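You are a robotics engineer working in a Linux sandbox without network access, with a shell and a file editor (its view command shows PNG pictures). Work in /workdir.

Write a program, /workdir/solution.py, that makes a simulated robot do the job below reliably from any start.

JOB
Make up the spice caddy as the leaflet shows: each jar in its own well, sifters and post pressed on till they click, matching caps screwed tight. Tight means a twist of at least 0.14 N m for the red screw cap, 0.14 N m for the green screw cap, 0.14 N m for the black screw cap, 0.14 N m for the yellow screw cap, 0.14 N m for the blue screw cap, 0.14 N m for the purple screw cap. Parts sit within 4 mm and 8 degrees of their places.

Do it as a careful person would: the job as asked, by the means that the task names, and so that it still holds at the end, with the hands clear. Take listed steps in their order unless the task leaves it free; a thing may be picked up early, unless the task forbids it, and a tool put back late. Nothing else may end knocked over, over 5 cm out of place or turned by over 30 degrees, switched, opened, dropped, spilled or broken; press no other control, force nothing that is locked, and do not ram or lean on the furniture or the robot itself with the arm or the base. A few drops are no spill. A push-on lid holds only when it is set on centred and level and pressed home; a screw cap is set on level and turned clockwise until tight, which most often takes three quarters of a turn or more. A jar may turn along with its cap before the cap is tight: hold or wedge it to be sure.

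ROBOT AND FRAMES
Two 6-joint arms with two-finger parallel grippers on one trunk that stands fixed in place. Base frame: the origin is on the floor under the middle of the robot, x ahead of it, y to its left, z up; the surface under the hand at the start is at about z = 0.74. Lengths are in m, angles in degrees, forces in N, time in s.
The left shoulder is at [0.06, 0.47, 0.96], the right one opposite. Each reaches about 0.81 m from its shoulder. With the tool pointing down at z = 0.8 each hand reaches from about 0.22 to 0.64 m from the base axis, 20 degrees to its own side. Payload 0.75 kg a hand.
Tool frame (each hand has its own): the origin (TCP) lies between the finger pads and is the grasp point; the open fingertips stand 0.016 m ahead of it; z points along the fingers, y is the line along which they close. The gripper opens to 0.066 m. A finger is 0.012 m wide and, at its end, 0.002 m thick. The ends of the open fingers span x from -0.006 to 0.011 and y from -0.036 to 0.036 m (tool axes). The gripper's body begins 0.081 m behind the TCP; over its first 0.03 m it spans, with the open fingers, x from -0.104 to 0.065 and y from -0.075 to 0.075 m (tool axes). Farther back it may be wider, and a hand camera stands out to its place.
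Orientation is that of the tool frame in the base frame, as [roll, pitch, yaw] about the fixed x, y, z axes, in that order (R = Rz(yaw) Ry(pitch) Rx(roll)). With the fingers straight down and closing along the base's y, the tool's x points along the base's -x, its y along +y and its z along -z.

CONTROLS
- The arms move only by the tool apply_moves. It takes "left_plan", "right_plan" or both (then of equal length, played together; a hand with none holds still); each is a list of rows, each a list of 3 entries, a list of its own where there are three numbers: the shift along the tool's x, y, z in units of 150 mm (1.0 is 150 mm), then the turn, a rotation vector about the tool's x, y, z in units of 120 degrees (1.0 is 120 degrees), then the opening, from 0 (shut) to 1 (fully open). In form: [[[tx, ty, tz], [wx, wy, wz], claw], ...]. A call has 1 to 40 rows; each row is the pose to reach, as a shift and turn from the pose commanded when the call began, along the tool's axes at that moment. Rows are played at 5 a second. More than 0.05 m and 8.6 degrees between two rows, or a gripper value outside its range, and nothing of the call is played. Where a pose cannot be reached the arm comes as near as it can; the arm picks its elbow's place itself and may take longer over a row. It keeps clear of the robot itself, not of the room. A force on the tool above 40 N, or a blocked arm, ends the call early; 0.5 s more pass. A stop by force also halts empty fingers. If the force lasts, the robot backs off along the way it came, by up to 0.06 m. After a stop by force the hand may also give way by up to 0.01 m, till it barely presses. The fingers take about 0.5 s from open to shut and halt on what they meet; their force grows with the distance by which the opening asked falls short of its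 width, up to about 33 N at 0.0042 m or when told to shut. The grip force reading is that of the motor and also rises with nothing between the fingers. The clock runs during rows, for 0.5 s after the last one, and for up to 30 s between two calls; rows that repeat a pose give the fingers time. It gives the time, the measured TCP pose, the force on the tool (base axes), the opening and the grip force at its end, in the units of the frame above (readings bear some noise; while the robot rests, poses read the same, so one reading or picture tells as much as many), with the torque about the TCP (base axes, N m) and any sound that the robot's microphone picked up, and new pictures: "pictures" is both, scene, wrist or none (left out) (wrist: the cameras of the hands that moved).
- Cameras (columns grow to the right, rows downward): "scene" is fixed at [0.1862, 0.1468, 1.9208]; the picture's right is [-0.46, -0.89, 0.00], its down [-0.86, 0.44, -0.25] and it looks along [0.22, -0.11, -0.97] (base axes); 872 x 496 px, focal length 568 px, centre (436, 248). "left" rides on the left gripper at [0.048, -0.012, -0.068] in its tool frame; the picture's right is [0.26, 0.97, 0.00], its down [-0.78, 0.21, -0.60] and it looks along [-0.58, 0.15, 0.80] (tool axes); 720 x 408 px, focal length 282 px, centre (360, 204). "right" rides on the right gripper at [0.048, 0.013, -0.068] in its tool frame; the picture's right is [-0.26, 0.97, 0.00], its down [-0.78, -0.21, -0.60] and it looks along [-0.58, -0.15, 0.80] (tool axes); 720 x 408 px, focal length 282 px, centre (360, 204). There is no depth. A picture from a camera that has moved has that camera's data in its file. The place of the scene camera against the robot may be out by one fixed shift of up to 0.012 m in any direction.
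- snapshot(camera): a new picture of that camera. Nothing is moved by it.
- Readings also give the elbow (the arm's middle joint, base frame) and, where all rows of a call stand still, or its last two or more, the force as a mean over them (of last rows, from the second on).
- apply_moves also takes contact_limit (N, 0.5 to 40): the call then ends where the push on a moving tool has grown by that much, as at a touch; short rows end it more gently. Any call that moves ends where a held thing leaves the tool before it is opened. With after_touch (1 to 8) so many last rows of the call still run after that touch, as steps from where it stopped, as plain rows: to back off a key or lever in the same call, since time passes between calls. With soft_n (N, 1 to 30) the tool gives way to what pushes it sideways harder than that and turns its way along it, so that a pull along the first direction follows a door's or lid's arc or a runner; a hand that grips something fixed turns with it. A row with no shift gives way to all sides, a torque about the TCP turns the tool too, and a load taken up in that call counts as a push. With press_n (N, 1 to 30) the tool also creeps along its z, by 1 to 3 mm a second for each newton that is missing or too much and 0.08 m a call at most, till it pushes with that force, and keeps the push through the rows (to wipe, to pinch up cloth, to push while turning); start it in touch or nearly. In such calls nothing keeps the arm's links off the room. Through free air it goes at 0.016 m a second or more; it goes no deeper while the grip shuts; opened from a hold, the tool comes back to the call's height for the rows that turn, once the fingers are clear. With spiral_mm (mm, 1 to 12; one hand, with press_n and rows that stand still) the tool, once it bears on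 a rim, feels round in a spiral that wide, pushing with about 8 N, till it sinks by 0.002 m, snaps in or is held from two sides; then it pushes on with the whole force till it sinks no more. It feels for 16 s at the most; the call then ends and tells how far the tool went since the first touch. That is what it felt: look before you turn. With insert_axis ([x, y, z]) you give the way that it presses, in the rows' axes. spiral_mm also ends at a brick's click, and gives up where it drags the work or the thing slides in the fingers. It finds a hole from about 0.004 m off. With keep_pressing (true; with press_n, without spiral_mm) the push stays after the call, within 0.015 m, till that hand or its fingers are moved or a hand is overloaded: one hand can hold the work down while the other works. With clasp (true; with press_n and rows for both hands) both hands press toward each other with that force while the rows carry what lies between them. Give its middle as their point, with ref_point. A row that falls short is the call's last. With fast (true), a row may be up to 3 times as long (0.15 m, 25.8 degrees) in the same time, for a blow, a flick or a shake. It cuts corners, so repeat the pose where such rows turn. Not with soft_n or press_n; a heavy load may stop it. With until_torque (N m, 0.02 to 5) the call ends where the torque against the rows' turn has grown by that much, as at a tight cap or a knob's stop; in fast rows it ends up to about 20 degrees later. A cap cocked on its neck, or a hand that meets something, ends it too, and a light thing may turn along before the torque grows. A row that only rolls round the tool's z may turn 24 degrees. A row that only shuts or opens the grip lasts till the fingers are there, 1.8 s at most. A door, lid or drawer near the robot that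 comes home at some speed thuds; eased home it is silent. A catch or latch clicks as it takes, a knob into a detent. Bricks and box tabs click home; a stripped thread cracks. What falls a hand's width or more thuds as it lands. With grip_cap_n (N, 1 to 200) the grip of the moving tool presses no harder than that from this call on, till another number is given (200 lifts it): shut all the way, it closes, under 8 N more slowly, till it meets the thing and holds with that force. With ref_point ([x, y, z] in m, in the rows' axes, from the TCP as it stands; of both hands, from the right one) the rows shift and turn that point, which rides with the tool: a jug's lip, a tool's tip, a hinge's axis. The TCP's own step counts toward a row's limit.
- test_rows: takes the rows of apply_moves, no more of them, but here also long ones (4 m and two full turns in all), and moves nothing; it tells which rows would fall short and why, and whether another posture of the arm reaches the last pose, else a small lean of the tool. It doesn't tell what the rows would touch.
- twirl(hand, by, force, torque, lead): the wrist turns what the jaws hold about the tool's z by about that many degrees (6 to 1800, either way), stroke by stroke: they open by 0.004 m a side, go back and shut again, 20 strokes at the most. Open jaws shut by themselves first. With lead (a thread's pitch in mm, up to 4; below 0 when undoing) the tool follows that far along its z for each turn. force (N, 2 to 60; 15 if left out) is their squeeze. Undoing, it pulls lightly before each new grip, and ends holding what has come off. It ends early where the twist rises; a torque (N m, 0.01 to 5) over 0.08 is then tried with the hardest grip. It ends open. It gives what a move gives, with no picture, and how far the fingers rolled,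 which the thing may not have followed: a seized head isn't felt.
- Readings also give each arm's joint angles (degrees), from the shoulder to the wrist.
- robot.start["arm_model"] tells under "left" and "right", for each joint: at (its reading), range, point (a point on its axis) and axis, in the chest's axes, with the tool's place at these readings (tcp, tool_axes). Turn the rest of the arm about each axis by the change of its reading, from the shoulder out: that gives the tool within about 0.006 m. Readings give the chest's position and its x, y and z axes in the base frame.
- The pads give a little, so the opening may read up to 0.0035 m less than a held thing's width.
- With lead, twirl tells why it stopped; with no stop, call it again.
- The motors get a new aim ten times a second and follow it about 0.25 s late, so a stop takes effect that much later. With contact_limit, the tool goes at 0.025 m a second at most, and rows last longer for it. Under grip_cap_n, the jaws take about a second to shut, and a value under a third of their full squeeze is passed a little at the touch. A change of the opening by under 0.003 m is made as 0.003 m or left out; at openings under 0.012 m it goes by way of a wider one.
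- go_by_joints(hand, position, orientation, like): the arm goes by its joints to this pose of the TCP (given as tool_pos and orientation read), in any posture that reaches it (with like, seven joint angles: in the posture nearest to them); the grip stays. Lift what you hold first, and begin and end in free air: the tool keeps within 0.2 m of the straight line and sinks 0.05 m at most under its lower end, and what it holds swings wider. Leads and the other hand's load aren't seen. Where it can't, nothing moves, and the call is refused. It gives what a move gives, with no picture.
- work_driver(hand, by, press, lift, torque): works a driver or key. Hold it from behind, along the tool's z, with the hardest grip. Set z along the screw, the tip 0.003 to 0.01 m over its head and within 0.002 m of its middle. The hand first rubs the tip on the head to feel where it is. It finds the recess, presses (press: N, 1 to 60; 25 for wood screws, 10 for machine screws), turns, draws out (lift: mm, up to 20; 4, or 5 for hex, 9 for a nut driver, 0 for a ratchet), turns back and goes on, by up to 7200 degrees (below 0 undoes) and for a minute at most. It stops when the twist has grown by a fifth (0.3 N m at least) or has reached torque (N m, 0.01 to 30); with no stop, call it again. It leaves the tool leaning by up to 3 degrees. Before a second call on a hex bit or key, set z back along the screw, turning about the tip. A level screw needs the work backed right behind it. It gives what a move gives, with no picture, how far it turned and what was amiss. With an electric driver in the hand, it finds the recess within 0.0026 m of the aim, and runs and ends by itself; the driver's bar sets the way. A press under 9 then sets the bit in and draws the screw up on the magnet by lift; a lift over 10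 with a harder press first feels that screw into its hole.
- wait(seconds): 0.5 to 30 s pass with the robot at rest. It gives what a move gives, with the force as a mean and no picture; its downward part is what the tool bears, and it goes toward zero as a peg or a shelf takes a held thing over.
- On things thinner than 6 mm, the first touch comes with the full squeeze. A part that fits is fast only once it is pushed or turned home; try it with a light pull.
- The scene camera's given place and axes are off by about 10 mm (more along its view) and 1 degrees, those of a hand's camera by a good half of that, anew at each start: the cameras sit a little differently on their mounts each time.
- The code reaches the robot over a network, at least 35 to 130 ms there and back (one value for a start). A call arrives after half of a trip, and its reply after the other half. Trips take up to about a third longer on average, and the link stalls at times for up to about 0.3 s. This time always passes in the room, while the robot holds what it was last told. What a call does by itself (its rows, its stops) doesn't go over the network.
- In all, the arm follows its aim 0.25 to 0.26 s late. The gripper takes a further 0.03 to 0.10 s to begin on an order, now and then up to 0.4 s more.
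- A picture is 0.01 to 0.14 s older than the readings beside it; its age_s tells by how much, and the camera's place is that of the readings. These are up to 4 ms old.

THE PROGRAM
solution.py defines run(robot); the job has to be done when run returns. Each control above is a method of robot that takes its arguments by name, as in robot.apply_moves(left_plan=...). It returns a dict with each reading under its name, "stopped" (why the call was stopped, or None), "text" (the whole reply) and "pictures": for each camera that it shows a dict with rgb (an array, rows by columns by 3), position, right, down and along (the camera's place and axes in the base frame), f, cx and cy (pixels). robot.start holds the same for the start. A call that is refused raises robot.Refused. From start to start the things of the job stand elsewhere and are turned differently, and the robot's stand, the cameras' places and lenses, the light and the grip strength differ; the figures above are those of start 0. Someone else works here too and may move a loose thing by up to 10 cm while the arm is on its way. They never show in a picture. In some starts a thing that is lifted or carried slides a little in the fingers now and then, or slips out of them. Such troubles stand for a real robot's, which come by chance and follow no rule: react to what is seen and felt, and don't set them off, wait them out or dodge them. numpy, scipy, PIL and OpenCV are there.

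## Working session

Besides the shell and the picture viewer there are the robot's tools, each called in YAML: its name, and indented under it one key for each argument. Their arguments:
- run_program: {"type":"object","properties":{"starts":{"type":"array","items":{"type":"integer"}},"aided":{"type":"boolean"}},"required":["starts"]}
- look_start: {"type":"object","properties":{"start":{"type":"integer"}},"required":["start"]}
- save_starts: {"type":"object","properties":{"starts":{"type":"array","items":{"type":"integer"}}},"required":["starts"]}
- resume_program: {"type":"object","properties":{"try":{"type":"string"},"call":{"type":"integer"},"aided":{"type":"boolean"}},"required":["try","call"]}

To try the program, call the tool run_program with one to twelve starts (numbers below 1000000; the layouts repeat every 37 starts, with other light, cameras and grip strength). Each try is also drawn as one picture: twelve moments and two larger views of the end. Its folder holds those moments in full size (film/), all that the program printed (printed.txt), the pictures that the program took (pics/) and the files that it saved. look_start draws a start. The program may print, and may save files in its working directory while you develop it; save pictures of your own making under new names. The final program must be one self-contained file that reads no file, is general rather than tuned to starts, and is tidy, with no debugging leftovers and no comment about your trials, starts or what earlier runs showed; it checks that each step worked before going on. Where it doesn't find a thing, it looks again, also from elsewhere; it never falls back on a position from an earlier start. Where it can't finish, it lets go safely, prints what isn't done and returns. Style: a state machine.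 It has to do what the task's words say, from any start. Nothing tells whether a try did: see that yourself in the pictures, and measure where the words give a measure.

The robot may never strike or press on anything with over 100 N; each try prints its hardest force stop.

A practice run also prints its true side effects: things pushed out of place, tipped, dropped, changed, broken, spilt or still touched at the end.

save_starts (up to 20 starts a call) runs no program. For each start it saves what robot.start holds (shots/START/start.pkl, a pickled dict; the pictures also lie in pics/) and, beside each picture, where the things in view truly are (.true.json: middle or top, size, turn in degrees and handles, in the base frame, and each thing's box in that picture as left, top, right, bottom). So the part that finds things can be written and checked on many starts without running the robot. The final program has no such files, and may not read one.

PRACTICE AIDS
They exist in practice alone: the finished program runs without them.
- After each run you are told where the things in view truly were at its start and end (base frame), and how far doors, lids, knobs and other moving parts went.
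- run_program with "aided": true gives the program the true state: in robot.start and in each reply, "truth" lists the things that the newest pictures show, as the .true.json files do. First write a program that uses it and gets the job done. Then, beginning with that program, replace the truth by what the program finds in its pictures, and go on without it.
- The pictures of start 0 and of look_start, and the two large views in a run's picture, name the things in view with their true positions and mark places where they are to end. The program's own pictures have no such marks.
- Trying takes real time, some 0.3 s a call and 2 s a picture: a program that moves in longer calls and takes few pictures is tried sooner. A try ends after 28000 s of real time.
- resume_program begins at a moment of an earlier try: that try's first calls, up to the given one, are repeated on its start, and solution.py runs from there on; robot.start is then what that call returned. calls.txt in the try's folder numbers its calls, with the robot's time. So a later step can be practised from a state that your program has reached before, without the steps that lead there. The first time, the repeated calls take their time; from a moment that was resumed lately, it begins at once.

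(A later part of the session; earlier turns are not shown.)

```bash
cd /workdir && cat src/f_plan.py
```

```text
# ---------------------------------------------------------------- the room

# Solids of each kind of thing: middle, half size and the radius of the upright edges.
SOLIDS = {
    "jar": [((0, 0, JAR_BODY / 2), (JAR_HALF, JAR_HALF, JAR_BODY / 2), .004), ((0, 0, .093), (.019, .019, .011), .019)],
    "sifter": [((0, 0, SIFTER_TOP / 2), (SIFTER_RADIUS, SIFTER_RADIUS, SIFTER_TOP / 2), SIFTER_RADIUS)],
    "cap": [((0, 0, CAP_TOP / 2), (CAP_RADIUS, CAP_RADIUS, CAP_TOP / 2), CAP_RADIUS)],
    "post": [((0, 0, .014), (.016, .016, .014), .016), ((0, 0, .07), (.009, .009, .05), .009),
             ((0, 0, .13), (.016, .016, .014), .016)],
    "caddy": [((0, 0, CADDY_TOP / 2), (*CADDY_HALF, CADDY_TOP / 2), 0),
              ((0, 0, PIN_TOP / 2), (.006, .006, PIN_TOP / 2), 0)],
    "pad": [((0, 0, 0), (*PAD_HALF, PAD - 0.003), .012)],
    "leaflet": [((.12 + x / 2, 0, z / 2), (.12 - x / 2, LEAFLET_HALF[1] + LEAFLET_MARGIN, z / 2), 0)
                for z in (.03, .06, .09, .13, .18, .26) for x in [0.85 * (z - .03) * np.tan(LEAFLET_LEAN)]],
}
TALLEST = TABLE + PAD + JAR_TOP
SIGHT = 0.08
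MOST_FAILURES, MOST_MOVES = 8, 10
SEAT_HEIGHT = {"jar": WELL_FLOOR, "sifter": 0.095, "cap": -0.006, "post": CADDY_TOP}
FLAT_WITHIN = {"jar": 5, "sifter": 10, "cap": 8, "post": 2}


def box_distance(points, middle, half, corner=0.0):
    beyond = abs(points - middle) - half + (corner, corner, 0)
    level = norm(np.maximum(beyond[..., :2], 0), axis=-1) + np.minimum(beyond[..., :2].max(-1), 0) - corner
    height = beyond[..., 2]
    return np.hypot(np.maximum(level, 0), np.maximum(height, 0)) + np.minimum(np.maximum(level, height), 0)


def distance_to(kind, points):
    return np.min([box_distance(points, *solid) for solid in SOLIDS[kind]], 0)


class Part:
    """A thing on the table; its pose is None while it is in a hand or not known.

    It is home once it has clicked or come tight, and done once that has been checked.
    """

    def __init__(self, kind, name="", pose=None):
        self.kind, self.name, self.pose = kind, name, pose
        self.last_seen, self.home, self.done = None, False, False
        self.moves, self.failures, self.trouble = 0, 0, ""

    def __str__(self):
        return f"{self.name.lower()} {self.kind}".strip()

    @property
    def step(self):
        """The leaflet's step in which the part is fitted."""
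        return 2 + (self.name in SPICES[3:]) if self.kind == "jar" else {"sifter": 4, "cap": 5, "post": 6}[self.kind]

    @property
    def rank(self):
        """Within a step, troublesome parts come last; one that is under way, or stands upright, comes first."""
        return self.step, self.failures // 2 + self.moves // 4, -self.moves, tilt_of(self.pose) > 45

    @property
    def given_up(self):
        return self.failures > MOST_FAILURES or self.moves > MOST_MOVES

    @property
    def centre(self):
        return centre_of(self.kind, self.pose)

    def lose(self):
        self.last_seen, self.pose = self.centre, None


class Room:
    """What is known of the table and the things on it."""

    def __init__(self, fitter):
        self.fitter, self.front, self.wall = fitter, 0.2, 0.59
        self.chance = np.random.default_rng(0)
        self.caddy, self.leaflet, self.pads = Part("caddy"), Part("leaflet", pose=shift(0.66, 0.08, TABLE)), []
        self.loose = [Part(kind, name) for kind in ("jar", "sifter", "cap") for name in SPICES] + [Part("post")]

    def part(self, kind, name):
        return next(p for p in self.loose if (p.kind, p.name) == (kind, name))

    def base_of(self, part):
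        """The thing that a part is fitted to."""
        below = {"sifter": "jar", "cap": "sifter"}.get(part.kind)
        return self.part(below, part.name) if below else self.caddy

    def seat_of(self, part):
        """The pose in which a part is let go of; a cap has yet to be screwed down from there."""
        place = WELLS[part.name] if part.kind == "jar" else TCP
        return levelled(self.base_of(part).pose @ shift(*place + UP * SEAT_HEIGHT[part.kind]))

    def on_caddy(self, part):
        return part.pose is not None and (abs(carry(inv(self.caddy.pose), part.centre)[:2]) < CADDY_HALF).all()

    def on_seat(self, part):
        """Whether the part is on its seat, though perhaps not yet home."""
        return part.done or (self.is_due(part) and tilt_of(part.pose) < 20
                             and norm((part.pose - self.seat_of(part))[:3, 3]) < 0.012)

    def is_due(self, part):
        return not part.done and not part.given_up and (self.base_of(part).done or self.base_of(part) is self.caddy)

    def move_caddy(self, pose):
        for part in filter(self.on_caddy, self.loose):
            part.pose = pose @ inv(self.caddy.pose) @ part.pose
        self.caddy.pose = pose

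    def settled(self, kind, pose):
        """The pose, put flat on the table or pad if it all but is."""
        flat = levelled(pose)
        gap = TABLE + floor_of(kind, flat) - self.ground(centre_of(kind, flat))
        level = abs(pose[2, :3]).max() > np.cos(rad(FLAT_WITHIN[kind]))
        return shift(z=-gap) @ flat if level and abs(gap) < 0.004 else pose

    def things(self, without=()):
        return [p for p in (self.caddy, self.leaflet, *self.loose) if p.pose is not None and p not in without]

    def distances(self, points, without=(), ground=True):
        """From each point to the nearest obstacle, up to SIGHT. The table may be all but touched."""
        x, y, z = np.moveaxis(points, -1, 0)
        fixed = [np.full(x.shape, SIGHT), self.wall + 0.004 - y,
                 box_distance(points, (self.front, self.wall, 1.015), (0.265, 0.052, 0.02)),
                 box_distance(points, (0, 0, 0), (0.175, 1, 0.845)),
                 *(box_distance(points, shoulder, (0.07, 0.07, 0.12), 0.07) for shoulder in SHOULDERS.values()),
                 np.maximum(y - self.wall + TABLE_WIDTH + 0.05, z - TALLEST)]
        nearest = np.min(fixed + [z - TABLE + 0.003] * ground, 0)
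        for thing in self.things(without) + self.pads * ground:
            size = SIGHT + max(norm(np.abs(middle) + half) for middle, half, _ in SOLIDS[thing.kind])
            origin = thing.pose[:3, 3]
            near = (abs(x - origin[0]) < size) & (abs(y - origin[1]) < size) & (z < origin[2] + size)
            if near.any():
                nearest[near] = np.minimum(nearest[near], distance_to(thing.kind, carry(inv(thing.pose), points[near])))
        return nearest

    def clearance(self, arm, joints, opening, without=(), load=None, ground=True):
        """How near the arm comes to anything at each posture; load holds points that ride with the tool."""
        points, radii = arm_points(arm, joints, opening, load)
        return (self.distances(points, without, ground) - radii).min(-1)

    def ground(self, points, near=0.0):
        """The height of the table or pad under points."""
        under = [distance_to("pad", carry(inv(pad.pose), points) * (1, 1, 0)) < near for pad in self.pads]
        return TABLE + PAD * np.any(under + [np.zeros(points.shape[:-1], bool)], 0)


@lru_cache(None)
def hand_model(wedging):
    """Points on the hand (tool frame), how each goes along y with the opening, and their radii.

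    Fingers that may wedge a neighbour aside count as being as thin as their tips.
    """
    sections = np.array(FINGER_SECTIONS)[::-1]
    sections[:, 3] = np.maximum(sections[:, 3] - 0.014 * wedging, sections[-1, 3])
    finger = []
    for z in (.016, .009, .001, -.008, -.018, -.029, -.041, -.055, -.069):
        low, high, thick = (np.interp(z, sections[:, 0], sections[:, k]) for k in (1, 2, 3))
        finger += [(low, 0, z), (high, 0, z), (low, .7 * thick, z), (high, .7 * thick, z), ((low + high) / 2, thick, z)]
    rim = grid(np.linspace(-1, 1, 5), np.linspace(-1, 1, 5), (0,))
    rim = rim[abs(rim).max(1) == 1]
    body = np.r_[grid((-.026, .026), np.linspace(-.06, .06, 9), (-.081,)),
                 grid(np.linspace(-.026, .026, 5), (-.075, .075), (-.081, -.104)),
                 rim * (.013, .036, 0) + (.053, 0, -.066), grid((.067,), (-.036, 0, .036), (-.095,)),
                 rim * (.021, .023, 0) + (-.083, 0, -.098), grid((-.104,), (-.023, 0, .023), (-.137,))]
    wrist = grid((0,), (0,), (-.125, -.16, -.2))
    counts = [len(finger), len(finger), len(body), len(wrist)]
    return (np.r_[finger, np.multiply(finger, (1, -1, 1)), body, wrist],
            np.repeat([0.5, -0.5, 0, 0], counts)[:, None] * (0, 1, 0), np.repeat([0, 0, 0, 0.036], counts))


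def arm_points(arm, joints, opening, load=None):
    """Balls that cover the hand, its load and the forearm at each posture: middles and radii."""
    points, spread, radii = hand_model(arm.wedging)
    poses = arm.tool_at(joints)
    wrist, elbow = carry(poses, -UP * HAND)[:, None], elbow_of(arm.side, joints)[:, None]
    groups = [carry(poses, points + spread * np.reshape(opening, (-1, 1, 1))),
              wrist + (elbow - wrist) * np.linspace(0.15, 1, 6)[:, None],
              carry(poses, np.zeros((0, 3)) if load is None else load)]
    return np.concatenate(groups, 1), np.r_[radii, np.full(6, 0.034), np.zeros(groups[2].shape[1])]


def load_of(arm):
    return carry(arm.in_hand, hull_of(arm.held.kind)) if arm.held else None


def route(room, arm, goal, lowest=0.0):
    """A clear path of joint readings to the goal's, no higher than it needs to be, or None."""
    ends, load, opening = np.array([arm.read, goal]), load_of(arm), max(arm.width, arm.claw * WIDEST)
    poses, at_ends = arm.tool_at(ends), room.clearance(arm, ends, opening, load=load)

    def climb(pose, height):
        top = arm.within_reach(shift(z=max(0, height - pose[2, 3])) @ pose)
        return arm.joints_for(between(pose, top, 4)[1:])

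    def judged(vias):
        """How much clearance the path through the vias lacks, whether it is safe, and the path."""
        path = in_steps(np.r_[ends[:1], np.clip(vias, JOINT_LOW, JOINT_HIGH), ends[1:]], rad(1))
        marks = carry(arm.tool_at(path), grid((-.1, .1), (0,), (0, .05)))
        travel = norm(np.diff(marks, axis=0), axis=2).max(1)
        samples = resampled(np.c_[path, np.r_[0, np.cumsum(travel)]], travel / 0.015)
        gone, clear = samples[:, 6], room.clearance(arm, samples[:, :6], opening, load=load)
        needed = np.minimum(0.022, np.minimum(at_ends[0] + gone * 0.1, at_ends[1] + gone[::-1] * 0.1) - 0.005)
        lack = np.maximum(0, needed - clear)
        return (lack ** 2).sum(), lack.max() < 0.014 and clear.min() > min(0.004, *at_ends) - 0.002, path, vias

    best = (np.inf,)
    heights = np.arange(max(poses[:, 2, 3].min(), lowest), 1.1, 0.03)
    for tucked, height in itertools.product((False, True), np.r_[heights, 1.1]):
        rise, fall = climb(poses[0], height), climb(poses[1], height)[::-1]
        middle = (rise[-1] + fall[0]) / 2
        if tucked:
            middle[1:5] = inverse(arm.side, frame(pointing(0), np.r_[arm.shoulder[:2] + (0.36, 0), height]))[1:5]
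        best = min(best, judged(np.r_[rise, [middle], fall]), key=by_cost)
        if best[0] == 0:
            break
    for _ in range(250):
        if best[0] < 0.003 ** 2:
            break
        bump = np.exp(-0.5 * ((np.arange(7) - room.chance.integers(7)) / room.chance.uniform(0.3, 1.5)) ** 2)
        best = min(best, judged(best[3] + np.outer(bump, room.chance.normal(0, rad([3, 3, 3, 7, 6, 10])))), key=by_cost)
    if best[0]:  #D
        D("route margin", round(best[0] ** .5, 4), best[1], _, at_ends.round(3), poses[:, :3, 3].round(2).tolist())  #D
    return best[2] if best[1] else None


# ---------------------------------------------------------------- grasps and places

class Grasps:
    """The ways to hold one kind of part: tool poses in its frame, openings and costs."""

    def __init__(self, kind):
        rows = []

        def add(spins, pitches, spot, pinch, width, cost, cants=(0,)):
            for spin, pitch, cant, spare in itertools.product(rad(spins), pitches, cants, (0.021, 0.01)):
                rotation = turn(2, spin) @ turn(1, np.pi - rad(pitch))
                square, canted = (frame(rotation @ turn(0, rad(c)), spot) @ shift(*-np.array(pinch)) for c in (0, cant))
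                rows.append((canted, square, width, min(WIDEST, width + spare), pitch,
                             cost(pitch) + abs(cant) / 8 + (spare < 0.02) * 0.9))

        all_round, square_on = np.arange(0, 360, 15), np.arange(0, 360, 90)
        leans = np.r_[0, np.kron((10, 20, 30, 39, 46, 54, 62, 70), (1, -1))]
        if kind == "jar":
            def awkward(pitch):
                return abs(pitch) / 40 + 2.5 * (-65 < pitch < 0)
            add(square_on, np.arange(-30, 31, 15), UP * 0.072, (-0.005, 0, 0), 2 * JAR_HALF, awkward)
            add(square_on, np.r_[-135:-29:15, 30:136:15], UP * 0.058, TCP, 2 * JAR_HALF, awkward, (0, 12, -12))
            add(square_on, np.arange(45, 136, 15), UP * 0.058, UP * 0.009, 2 * JAR_HALF, lambda p: 4 + p / 40)
            add(square_on, (-135, -120, -90, 90, 120, 135), UP * 0.024, TCP, 2 * JAR_HALF, lambda p: 7, (0, 12, -12))
        elif kind == "sifter":
            add(all_round, leans, UP * 0.0075, (0.0025, 0, 0.0112), 2 * SIFTER_RADIUS, lambda p: (p / 25) ** 2)
        elif kind == "cap":
            add(all_round, leans, UP * 0.015, (0.001, 0, 0.004), 2 * CAP_RADIUS, lambda p: (p / 25) ** 2)
        elif kind == "post":
            pitches = np.r_[-120:-14:15, 0:121:15]
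            add(all_round, pitches, UP * 0.13, (0.001, 0, 0.004), 0.032, lambda p: abs(p) / 90 + 0.5 * (p < 0))
            for height, depth in itertools.product((0.05, 0.072), (0.003, 0.011)):
                add(all_round, pitches[abs(pitches) >= 60], UP * height, (0.002, 0, depth), 0.016,
                    lambda p: 1 + 80 * depth)
        else:
            add((90, 270), leans, (-0.04, -0.046, CADDY_TOP - 0.001), TCP, 0.035, lambda p: (p / 30) ** 2)
        self.poses, self.squared, self.widths, self.openings, self.pitches, self.costs = map(np.array, zip(*rows))


grasps_of = lru_cache(None)(Grasps)
BACK_OFF = {"jar": 0.065, "sifter": 0.04, "cap": 0.05, "post": 0.05, "caddy": 0.05}
SINK = {"jar": CADDY_TOP - WELL_FLOOR, "sifter": 0.009, "cap": 0.018, "post": PIN_TOP - CADDY_TOP, "caddy": 0.0}
HOVER = {"jar": 0.045, "sifter": 0.025, "cap": 0.034, "post": 0.115, "caddy": 0.012}
FITTING_PITCHES = {"jar": (0, 45), "sifter": (-20, 20), "cap": (-20, 20), "post": (-15, 15), "caddy": (-90, 90)}


def posture_cost(arm, poses):
    """Small for tool poses that the arm takes with ease, infinite for those it cannot take."""
    joints = arm.joints_for(poses)
    spare, lean = deg(joint_room(joints)), 180 - tilt_of(poses)
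    cost = np.maximum(0, 1 - spare / 12) + (np.maximum(0, lean - 35) / 25) ** 2 + (joints[..., 3] / 2.5) ** 2
    cost += sum(2 * np.exp(-(norm(joints - posture, axis=-1) / rad(35)) ** 2) for posture in arm.shunned[-4:])
    return np.where((spare > 2) & (lean < 68), cost + 0.1 * abs(joints[..., 5]), np.inf)


def crowding_cost(room, arm, poses, backs, openings, without):
    """The cost of coming near things on the straight ways between tool poses and poses farther back."""
    clear = np.min([room.clearance(arm, arm.joints_for(poses + (backs - poses) * t), openings, without, ground=False)
                    for t in (0, 0.3, 0.65, 1)], 0)
    points, radii = arm_points(arm, arm.joints_for(poses), openings)
    above = (points[..., 2] - radii - room.ground(points, 0.005)).min(1)
    under_sill = np.clip((points[..., 1].max(1) - room.wall + 0.07) / 0.03, 0, 1.5)
    cost = (np.maximum(0, 0.016 - clear) / 0.007) ** 2 + (np.maximum(0, 0.002 - above) / 0.003) ** 2 + under_sill
    return np.where((clear > 0.002) & (above > -0.001), cost, np.inf)


def best_of(room, arm, holds, goals, prices, rise, without):
    """The cheapest pair of a hold and a goal for a part, to be set down from rise above it."""
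    poses = goals[None] @ holds[0][:, None]
    costs = holds[2][:, None] + prices + posture_cost(arm, poses)
    costs[~arm.reaches(shift(z=rise) @ poses)] = np.inf
    order, best = cheapest(costs.ravel(), 1200), (np.inf, 0, None)
    for start in range(0, len(order), 100):
        i, j = np.unravel_index(order[start:start + 100], costs.shape)
        if costs[i[0], j[0]] >= best[0] - 0.1:
            break
        backs = shift(z=0.05) @ poses[i, j], poses[i, j] @ shift(z=-0.05)
        total = costs[i, j] + np.maximum(*(crowding_cost(room, arm, poses[i, j], back, holds[1][i] + 0.01, without)
                                           for back in backs))
        if total.min() < best[0]:
            best = total.min(), i[total.argmin()], goals[j[total.argmin()]]
    return best


def best_place(room, arm, part, holds, seat, avoid=()):
    """The cheapest way to put a part on its seat, or else down: (cost, hold's index, the part's pose).

    holds are tool poses in the part's frame, with the widths and the costs of these grips.
    """
    if seat is not None:
        goals = spun(seat, {"jar": 4, "caddy": 1}.get(part.kind, 24))
        beneath = [p for p in room.loose if p.done and p.name == part.name]
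        return best_of(room, arm, holds, goals, 0, HOVER[part.kind] - 0.004, [part] + beneath)
    if part.kind in ("sifter", "cap"):
        return flat_place(room, arm, part, holds, avoid)
    best = (np.inf, 0, None)
    for places in (standing_places, lying_places):
        if best[0] > 8:
            best = min(best, best_of(room, arm, holds, *places(room, arm, part, avoid), 0.012, [part]), key=by_cost)
    return best


def flat_place(room, arm, part, holds, avoid):
    """The cheapest way to put down a sifter or cap: flat, or rim first if the hand cannot lean that far."""
    tools = holds[0]
    pitches, middle = np.arctan2(tools[:, 2, 0], -tools[:, 2, 2]), frame(origin=centre_of(part.kind, inv(tools)))
    eased = tools @ middle @ frame(turn(1, np.clip(pitches, -rad(46), rad(46)) - pitches)) @ inv(middle)
    cost, i, flat = best_of(room, arm, (eased, *holds[1:]), *standing_places(room, arm, part, avoid), 0.012, [part])
    if flat is None:
        return cost, i, None
    pose = flat @ eased[i] @ inv(tools[i])
    return cost, i, shift(z=floor_of(part.kind, flat) - floor_of(part.kind, pose)) @ pose


def usable_grasps(room, arm, part, pose, among=slice(None)):
    """The indices and costs of the best grasps by which the arm can take the part at this pose."""
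    grasps = grasps_of(part.kind)
    poses = pose @ grasps.poses
    backs = poses @ shift(z=-BACK_OFF[part.kind])
    costs = np.where(arm.reaches(backs), grasps.costs + posture_cost(arm, poses), np.inf)
    chosen = cheapest(costs, len(costs))[among]
    for some in np.array_split(chosen, len(chosen) // 150 + 1) if len(chosen) else ():
        costs[some] += crowding_cost(room, arm, poses[some], backs[some], grasps.openings[some], [part])
    chosen = chosen[cheapest(costs[chosen], 80)]
    return chosen, costs[chosen]


def wedging_grasps(room, arm, part):
    """Grasps for which the fingers may wedge a neighbour aside, graze the table and come close to the leaflet."""
    leaflet = room.leaflet.pose
    side = np.sign(carry(inv(leaflet), part.centre)[1])
    arm.wedging, room.leaflet.pose = True, leaflet @ shift(y=-side * LEAFLET_MARGIN)
    found = usable_grasps(room, arm, part, shift(z=0.002) @ part.pose)
    arm.wedging, room.leaflet.pose = False, leaflet
    return found


def spun(poses, count):
    return (poses[..., None, :, :] @ frame(turn(2, np.arange(count) * 2 * np.pi / count))).reshape(-1, 4, 4)


def free_places(room, part, places, avoid):
    """The cost of the clutter round each pose of a part; infinite where it cannot rest."""
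    core = carry(places, np.outer(np.linspace(0.15, 0.85, 3), UP) * HEIGHTS[part.kind])
    around = (core[:, :, None] + turn(2, np.arange(8) * np.pi / 4)[:, :, 0] * 0.034).reshape(len(core), -1, 3)
    free = np.min([room.distances(core, [part], ground=False)]
                  + [distance_to("caddy", carry(inv(pose), core)) - 0.015 for pose in avoid], 0).min(1)
    good = (free > 0.038) & (np.ptp(room.ground(around), axis=1) == 0) & (around[..., 0].min(1) > room.front)
    away = norm(core[:, 1] - part.last_seen, axis=1)
    return np.where(good, 40 * (SIGHT - free) + 0.5 * away + part.moves * (away < 0.05), np.inf)


def cheapest(costs, count):
    return np.argsort(costs)[:min(count, np.isfinite(costs).sum())]


def table_spots(room, arm):
    spots = grid(np.arange(room.front + 0.04, 0.68, 0.02), np.arange(-0.4, room.wall - 0.085, 0.02), (TABLE,))
    spots = spots[norm((spots - arm.shoulder)[:, :2], axis=1) < 0.7]
    return np.c_[spots[:, :2], room.ground(spots)]


def standing_places(room, arm, part, avoid):
    """Free, level places from which the fitting hand can take the part upright: poses and costs."""
    places = frame(origin=table_spots(room, arm))
    radius = norm((places[:, :3, 3] - room.fitter.shoulder)[:, :2], axis=1)
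    costs = 3 + free_places(room, part, places, avoid) + np.interp(radius, (0, 0.33, 0.5, 0.75), (6.6, 0, 0, 3))
    if not len(avoid):
        costs += np.select([radius < 0.64, radius < 0.64 + 0.01 * part.failures], [0, 3], np.inf)
    chosen, turns = cheapest(costs, 60)[::3], 16
    places, costs = spun(places[chosen], turns).reshape(-1, turns, 4, 4), costs[chosen, None] + np.zeros(turns)
    distinct = turns // 4 if part.kind == "jar" else 1
    out_of_reach = 3 if len(avoid) else 12 if arm.held or tilt_of(part.pose) > 20 else np.inf
    for i, k in np.ndindex(len(places), distinct):
        taking = usable_grasps(room, room.fitter, part, places[i, k], slice(0, 120 // distinct, 5 - distinct))[1]
        costs[i, k::distinct] += taking.min(initial=out_of_reach)
    return places.reshape(-1, 4, 4), costs.ravel()


def lying_places(room, arm, part, avoid):
    """Free places to lay the part down, best so that the fitting hand can take it slantwise by its top."""
    lying = frame(turn(1, -np.pi / 2), UP * hull_of(part.kind)[:, 0].max()) @ shift(z=-HEIGHTS[part.kind] / 2)
    grasps, spots, count = grasps_of(part.kind), table_spots(room, arm), 4 if part.kind == "jar" else 24
    from_above = (lying @ grasps.poses)[:, 2, 2] < 0.001 - np.sin(rad(grasps.pitches))
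    poses, prices = [], []
    for heading in rad(np.arange(0, 360, 30)):
        places = frame(turn(2, heading), spots) @ lying
        clutter = free_places(room, part, places, avoid)
        places, clutter = places[np.isfinite(clutter)], clutter[np.isfinite(clutter)]
        for pitch, price in ((45, 6), (75, 13), (105, 18)):
            grasp = np.where(from_above & (grasps.pitches == pitch), grasps.costs, np.inf).argmin()
            tools = places @ grasps.poses[grasp]
            backs = tools @ shift(z=-BACK_OFF[part.kind])
            costs = price + clutter + posture_cost(room.fitter, np.array([tools, backs])).mean(0)
            some = cheapest(costs, 30)
            if len(some):
                costs = costs[some] + crowding_cost(room, room.fitter, tools[some], backs[some], 0.054, [part])
                poses += list(spun(places[some[cheapest(costs, 5)]], count))
                prices += list(np.repeat(costs[cheapest(costs, 5)], count))
    return np.reshape(poses, (-1, 4, 4)), np.array(prices)


def plan_move(room, arms, part, seat, avoid=()):
    """How to take the part to its seat, or else to a handier place: (arm, grasp's index, seat or None)."""
    grasps, plans = grasps_of(part.kind), []
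    usable = [(arm, *usable_grasps(room, arm, part, part.pose)) for arm in arms]
    if part.failures and not any(len(chosen) for _, chosen, _ in usable):
        usable = [(arm, *wedging_grasps(room, arm, part)) for arm in arms]
    for to_seat in (True, False) if seat is not None else (False,):
        for arm, chosen, costs in (u for u in usable if len(u[1])):
            if to_seat:
                pitches = grasps.pitches[chosen]
                costs = np.where(pitches == np.clip(pitches, *FITTING_PITCHES[part.kind]), costs, np.inf)
            cost, i, _ = best_place(room, arm, part, (grasps.squared[chosen], grasps.widths[chosen], costs),
                                    seat if to_seat else None, avoid)
            if np.isfinite(cost):
                plans.append((cost, arm, chosen[i], seat if to_seat else None))
        if part.kind == "caddy" or (plans and (part.moves or min(plan[0] for plan in plans) < 4)):
            break
    D("plans", str(part), [(round(float(c), 1), a.side, int(grasps.pitches[g]), s is not None) for c, a, g, s in plans])  #D
    return min(plans, key=by_cost)[1:] if plans else None


def well_reach(poses):
    """For caddy poses, the distance from the left shoulder to the farthest well."""
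    return norm((carry(poses, list(WELLS.values())) - SHOULDERS["left"])[..., :2], axis=-1).max(-1)


WELL_REACH = 0.583


def caddy_berth(room):
    """Where to slide the caddy so that the left hand can point straight down at every well."""
    start, best = room.caddy.pose, (np.inf, None)
    yaw = yaw_of(start)
    options = grid(np.arange(room.front + 0.09, 0.56, 0.005), np.arange(-0.02, 0.26, 0.005),
                   yaw + np.clip(-np.pi / 2 - yaw, -rad(20), rad(20)) * np.array([0, 0.5, 1]))
    poses = frame(turn(2, options[:, 2]), np.c_[options[:, :2], np.full(len(options), TABLE)])
    rims = carry(poses, hull_of("caddy")[::2] * (1, 1, 0))
    gaps = np.min([distance_to("pad", carry(inv(pad.pose), rims)).min(1) for pad in room.pads]
                  + [rims[..., 0].min(1) - room.front + 0.005], 0)
    costs = (10 * norm(poses[:, :3, 3] - start[:3, 3], axis=1) + abs(options[:, 2] - yaw)
             + 150 * np.maximum(0, 0.016 - gaps) + 150 * np.maximum(0, well_reach(poses) - WELL_REACH + 0.012))
    costs[(gaps < 0.002) | (well_reach(poses) > WELL_REACH)] = np.inf
    for k in np.argsort(costs)[:min(150, np.isfinite(costs).sum())]:
        cost = costs[k] + 0.4 * len(in_the_way(room, poses[k]))
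        if cost < best[0]:
            best = cost, poses[k]
    return best[1]


def in_the_way(room, berth):
    """The loose parts that lie on the caddy, or that it would meet on its way to the berth."""
    track, parts = inv(between(room.caddy.pose, berth, 8)), []
    for part in room.loose:
        if part.pose is not None and not room.on_seat(part):
            gaps = distance_to("caddy", carry(track @ part.pose, hull_of(part.kind)) * (1, 1, 0) + UP * 0.02).min(1)
            if gaps.min() < np.clip(gaps[0] - 0.002, 0.004, 0.014):
                parts.append(part)
    return parts
```

```bash
cd /workdir && cat src/g_scout.py
```

```text
# ---------------------------------------------------------------- looking around

MOST_VIEWS = 60
SLIPS = (((-8, -4, 0, 4, 8), (0,), (0, .004, .008)),
         ((0,), (0,), (.012, .015, .018, .021, .024)),
         ((-24, -12, 0, 12, 24), (-.006, 0, .006), (-.004, .004, .012, .02)))


def glances(points):
    """Points to be seen, each from four sides: the points and the directions to see them from."""
    sides = unit(turn(2, np.arange(4) * np.pi / 2 + np.pi / 4)[:, :, 0] + UP * 0.9)
    return np.repeat(points, 4, 0), np.tile(sides, (len(points), 1))


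def features_of(part):
    """The points that tell a part's pose, and the directions to see them from."""
    if part.kind == "jar":
        faces = spun(part.pose, 4)
        points = np.r_[grid((-.016, 0, .016), (-LABEL_OUT,), (LABEL_HEIGHT,)), grid((-.014, .014), (.01,), (JAR_TOP,))]
        return carry(faces, points).reshape(-1, 3), np.repeat(unit(1.1 * UP - faces[:, :3, 1]), len(points), 0)
    if part.kind == "caddy":
        points, sides = glances(np.array([(part.pose @ layout)[:3, 2] for _, layout in prints_of("caddy", "")]))
    else:
        points, sides = glances(carry(part.pose, hull_of(part.kind)[::5]))
    return points, unit(sides + 0.7 * UP)


def sight_of(view, cameras, points, sides, free):
    """How well cameras like the view's, at these poses, would show each point from its side."""
    pixels = np.int32(np.clip(view.project(inv(cameras), points), 0, np.array(free.shape[::-1]) - 1))
    rays = cameras[:, None, :3, 3] - points
    distance = norm(rays, axis=2)
    facing = np.maximum(0, (rays * sides).sum(2) / distance)
    return free[pixels[..., 1], pixels[..., 0]] * facing ** 4 * np.minimum(1, 0.18 / distance) ** 3


def vantages(room, arm, targets, seen, lowest, near, haste):
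    """Postures from which the arm's camera adds most to what the seen views show of the targets."""
    (points, sides), chance, count, load = targets, room.chance, 2500, load_of(arm)
    shown = sum((sight_of(v, v.camera[None], points, sides, v.free)[0] for v in seen), np.zeros(len(points)))
    wanted, free = np.exp(-3 * (shown - shown.min())), cv2.erode(arm.last_view.free, np.ones((21, 21)))
    picked = chance.choice(len(points), count, p=wanted / wanted.sum())
    ways = unit(sides[picked] + chance.normal(0, 0.35, (count, 3)))
    eyes = points[picked] + ways * chance.uniform(0.14, 0.3, (count, 1))
    rotations = pointing(*chance.uniform((-np.pi, 0, -np.pi), (np.pi, rad(40), np.pi), (count, 3)).T)
    poses = frame(rotations, eyes - rotations @ arm.mount[:3, 3])
    poses[:, 2, 3] = np.maximum(poses[:, 2, 3], lowest)
    joints = arm.joints_for(poses)
    joints = joints[(joint_room(joints) > rad(6)) & (abs(joints[:, 3]) < rad(70))][:500]
    gains = sight_of(arm.last_view, arm.tool_at(joints) @ arm.mount, points, sides, free) @ wanted
    joints = joints[np.argsort(-gains / (1 + haste * abs(joints - near).max(1)))][:150]
    return joints[room.clearance(arm, joints, WIDEST, load=load) > 0.025][:4]


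def slips_of(arm, pitches, shifts, depths):
    """How the held part may sit in the tool after a slip."""
    spin, cant = rad({"cap": (10, 0), "jar": (0, 7)}.get(arm.held.kind, (0, 0)))
    return [frame(turn(1, pitch) @ turn(0, k * cant), (x, 0, z)) @ arm.in_hand @ frame(turn(2, k * spin))
            for pitch, x, z, k in grid(rad(pitches), shifts, depths, (-1, 0, 1) if spin or cant else (0,))]


def borne_out(fit):
    """Whether the views show the part where the fit has it."""
    if fit.kind == "caddy":
        return fit.prints > (1.4 if fit.moved < 0.005 else 2.4)
    prints = fit.prints / fit.prints_due if fit.prints_due else 0.5
    return (fit.edges + 2.3) / (fit.edges_due + 5) + 0.35 * prints > 0.69


class Scout:
    """Moves the arms about the room and keeps what is known of it up to date."""

    def __init__(self, room, arms):
        self.room, self.arms, self.at_work = room, arms, set(arms)
        self.views, self.sightings = [], []

    def unseen(self):
        return [p for p in self.room.loose if p.pose is None and all(arm.held is not p for arm in self.arms)]

    def missing(self):
        return [p for p in self.unseen() if not p.given_up]

    def lowest(self):
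        """How low a hand may cross the table."""
        lost = [p for p in self.unseen() if p.last_seen is not None]
        return max([0.0] + [TABLE + PAD + min(HEIGHTS[p.kind] + 0.05, 0.175) for p in self.unseen()]
                   + [min(p.last_seen[2] + HEIGHTS[p.kind] / 2 + 0.04, 0.99) for p in lost])

    def park(self, arm):
        if arm in self.at_work:
            rest = frame(pointing(0), arm.shoulder * (1, 0.93, 1) + (0.24, 0, 0.07))
            self.follow_route(arm, arm.joints_for(rest))
            self.at_work.remove(arm)

    def follow_route(self, arm, joints):
        path = route(self.room, arm, joints, self.lowest())
        if path is None:
            raise Trouble("there is no clear way")
        arm.follow(path)
        arm.resync()

    def travel(self, arm, joints):
        """Takes an arm to a posture, the other one being out of its way."""
        for other in self.arms:
            if other is not arm:
                self.park(other)
        self.at_work.add(arm)
        self.follow_route(arm, joints)

    def look(self, arm, targets, seen, near=None, haste=0.15):
        """A new view that adds to the seen ones."""
        for joints in vantages(self.room, arm, targets, seen, self.lowest(), arm.read if near is None else near, haste):
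            if route(self.room, arm, joints, self.lowest()) is not None:
                self.travel(arm, joints)
                break
        view = arm.view()
        if arm.held:
            view.mask(load_of(arm))
        return view

    def calibrate_on_caddy(self, arm):
        """Views the caddy from all round, to learn where it is and what the arm's readings are out by."""
        caddy, seen, count = self.room.caddy, [], 0
        while count < 8:
            if len(seen) > 20:
                raise Trouble("the caddy is not to be seen")
            targets = features_of(caddy) if caddy.pose is not None else glances(grid((.42, .58), (-.1, .05, .2), (TABLE,)))
            seen.append(self.look(arm, targets, seen, haste=0.0))
            fit = find_caddy(seen[-1])
            if fit:
                count += 1
                self.sightings.append((0, fit.evidence[0]))
                guess = caddy.pose if caddy.pose is not None else on_table(fit.pose)
                caddy.pose, = calibrate(self.arms, [guess], self.sightings)
            D("cal", arm.side, fit and round(fit.prints, 1), deg(arm.read).round(), deg(arm.errors[:6]).round(1))  #D
        self.views += seen
        for view in self.views:
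            view.place()

    def scan(self, arm, spots, count):
        """Adds views of those spots of the table that are open to view."""
        room = self.room
        covered = np.min([distance_to(p.kind, carry(inv(p.pose), spots)) for p in (room.caddy, room.leaflet)], 0) < 0
        for _ in range(0 if covered.all() else count):
            self.views = self.views[-MOST_VIEWS:] + [self.look(arm, glances(spots[~covered]), self.views)]

    def scan_side(self, arm, count):
        across = np.arange(0.05, 0.69, 0.06) if arm.side == "left" else np.arange(0.05, -0.56, -0.06)
        self.scan(arm, grid(np.arange(0.27, 0.76, 0.06), across, (TABLE + 0.03,)), count)

    def find_prints(self):
        for part in self.missing():
            others = [p for p in self.room.things() if p.kind != "leaflet"]
            fit = part.kind != "post" and find_by_print(self.views, part.kind, part.name, others)
            if fit:
                part.pose = self.room.settled(part.kind, fit.pose)
                D("found", part, fit)  #D

    def find_post(self):
        room, post = self.room, self.room.part("post", "")
        fit = post in self.missing() and find_post(self.views, room.things(), (room.front, room.wall))
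        if fit:
            post.pose = room.settled("post", fit.pose)
            D("found", post, fit)  #D

    def map_room(self):
        """Calibrates on all the parts found so far, then makes out the table, the pads and the leaflet."""
        room, sightings = self.room, []
        parts = [p for p in room.things() if prints_of(p.kind, p.name)]
        fits = [Fit(self.views, p.kind, p.name, p.pose, spread=FLAT if p is room.caddy else LOOSE) for p in parts]
        for index, fit in enumerate(fits):
            sightings += [(index, e.of_prints()) for e in fit.evidence if e.prints > 0.3]
        for part, pose in zip(parts, calibrate(self.arms, [fit.pose for fit in fits], sightings)):
            part.pose = pose
        for view in self.views:
            view.place()
        room.front, room.wall = edges = find_table_edges(self.views, parts)
        colours = table_map(self.views, PAD, parts, edges)
        room.pads, leaflet = [Part("pad", pose=pose) for pose in find_pads(colours)], find_leaflet(colours)
        if leaflet is not None:
            room.leaflet.pose = leaflet
        for part in parts[1:]:
            part.pose = room.settled(part.kind, part.pose)
        D("room", np.round(edges, 3), len(room.pads), leaflet is not None and leaflet[:2, 3].round(3), room)  #D

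    def update(self, part, views, spread=RESTING):
        """Refines a part's pose if the views show it about where it was; gives the fit, else None."""
        prior = levelled(part.pose) if part.kind in ("sifter", "cap") and tilt_of(part.pose) < 8 else part.pose
        fit = best_fit(views, part, [prior], 9, spread)
        if not borne_out(fit):
            fit = best_fit(views, part, spun(prior, 36 if part.kind == "cap" else 1), 20, spread)
        if part.kind == "caddy" and not borne_out(fit):
            afresh = find_caddy(views[-1])
            fit = best_fit(views, part, [on_table(afresh.pose)], 9, spread) if afresh else fit
        D(" update", part, fit, "moved", ((fit.pose - part.pose)[:3, 3] * 1e3).round(1))  #D
        if not borne_out(fit):
            return None
        if part.kind == "caddy":
            self.room.move_caddy(fit.pose)
        part.pose = fit.pose
        return fit

    def measure(self, arm, part, views, near, spread):
        """Adds views till the part is measured from two sides; gives whether it is there at all."""
        for _ in range(4):
            views.append(self.look(arm, features_of(part), views, near, haste=0.6))
            fit = len(views) > 1 and self.update(part, views, spread)
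            if fit and fit.witnesses > 1 and (part.kind != "caddy" or fit.prints > 4):
                break
        return bool(fit)

    def examine(self, arm, part, views=(), near=None, spread=RESTING):
        """Measures a part afresh; one that is not there, nor has gone along with the caddy, goes missing."""
        room, near = self.room, arm.read if near is None else near
        if self.measure(arm, part, list(views), near, spread):
            return
        if room.on_caddy(part):
            if not self.measure(arm, room.caddy, [], near, RESTING):
                raise Trouble("the caddy is not where it was")
            if part is room.caddy or self.measure(arm, part, [], near, spread):
                return
        if not part.done:
            part.lose()
        raise Trouble(f"the {part} is not where it was")

    def check_hold(self, arm):
        """Measures how the held part sits in the fingers; gives False if it hides its prints."""
        view, part = arm.view(), arm.held
        axis = unit(arm.in_hand[:3, 2] * (1, 0, 1))
        axes, before = view.tool @ frame(turn(1, np.arctan2(axis[0], axis[2]))), view.tool @ arm.in_hand
        due = evidence_of(view, part.kind, part.name, before, 2)
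        if part.kind == "jar" and not due.prints_due and due.edges_due < 20:
            return False
        fit = max((best_fit([view], part, [before], reach, HELD, axes) for reach in (2, 6)), key=by_support)
        if fit.prints_due and not fit.prints:
            by_outline = best_fit([view], Part(part.kind), [before], 3, HELD, axes)
            turned = best_fit([view], part, spun(by_outline.pose, 72 if part.kind == "cap" else 1), 3, HELD, axes)
            fit = max(by_outline, turned, key=by_support) if turned.prints else by_outline
        for ranges in SLIPS:
            if fit.outline < 0.7 or not fit.witnesses:
                slipped = best_fit([view], part, view.tool @ slips_of(arm, *ranges), 6, HELD, axes)
                fit = slipped if slipped.witnesses and slipped.support > fit.support + 0.2 else fit
        D(" hold", part, fit, "slid", (to_twist(inv(view.tool) @ fit.pose @ inv(arm.in_hand)) * np.repeat([57.3, 1e3], 3)).round(1), arm.width)  #D
        if not (fit.outline > 0.3 if part.kind == "post" else fit.witnesses and borne_out(fit)):
            raise Trouble(f"the {part} is not to be seen in the hand")
        arm.in_hand = inv(view.tool) @ fit.pose
        return part.kind == "post" or fit.prints > 0
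```

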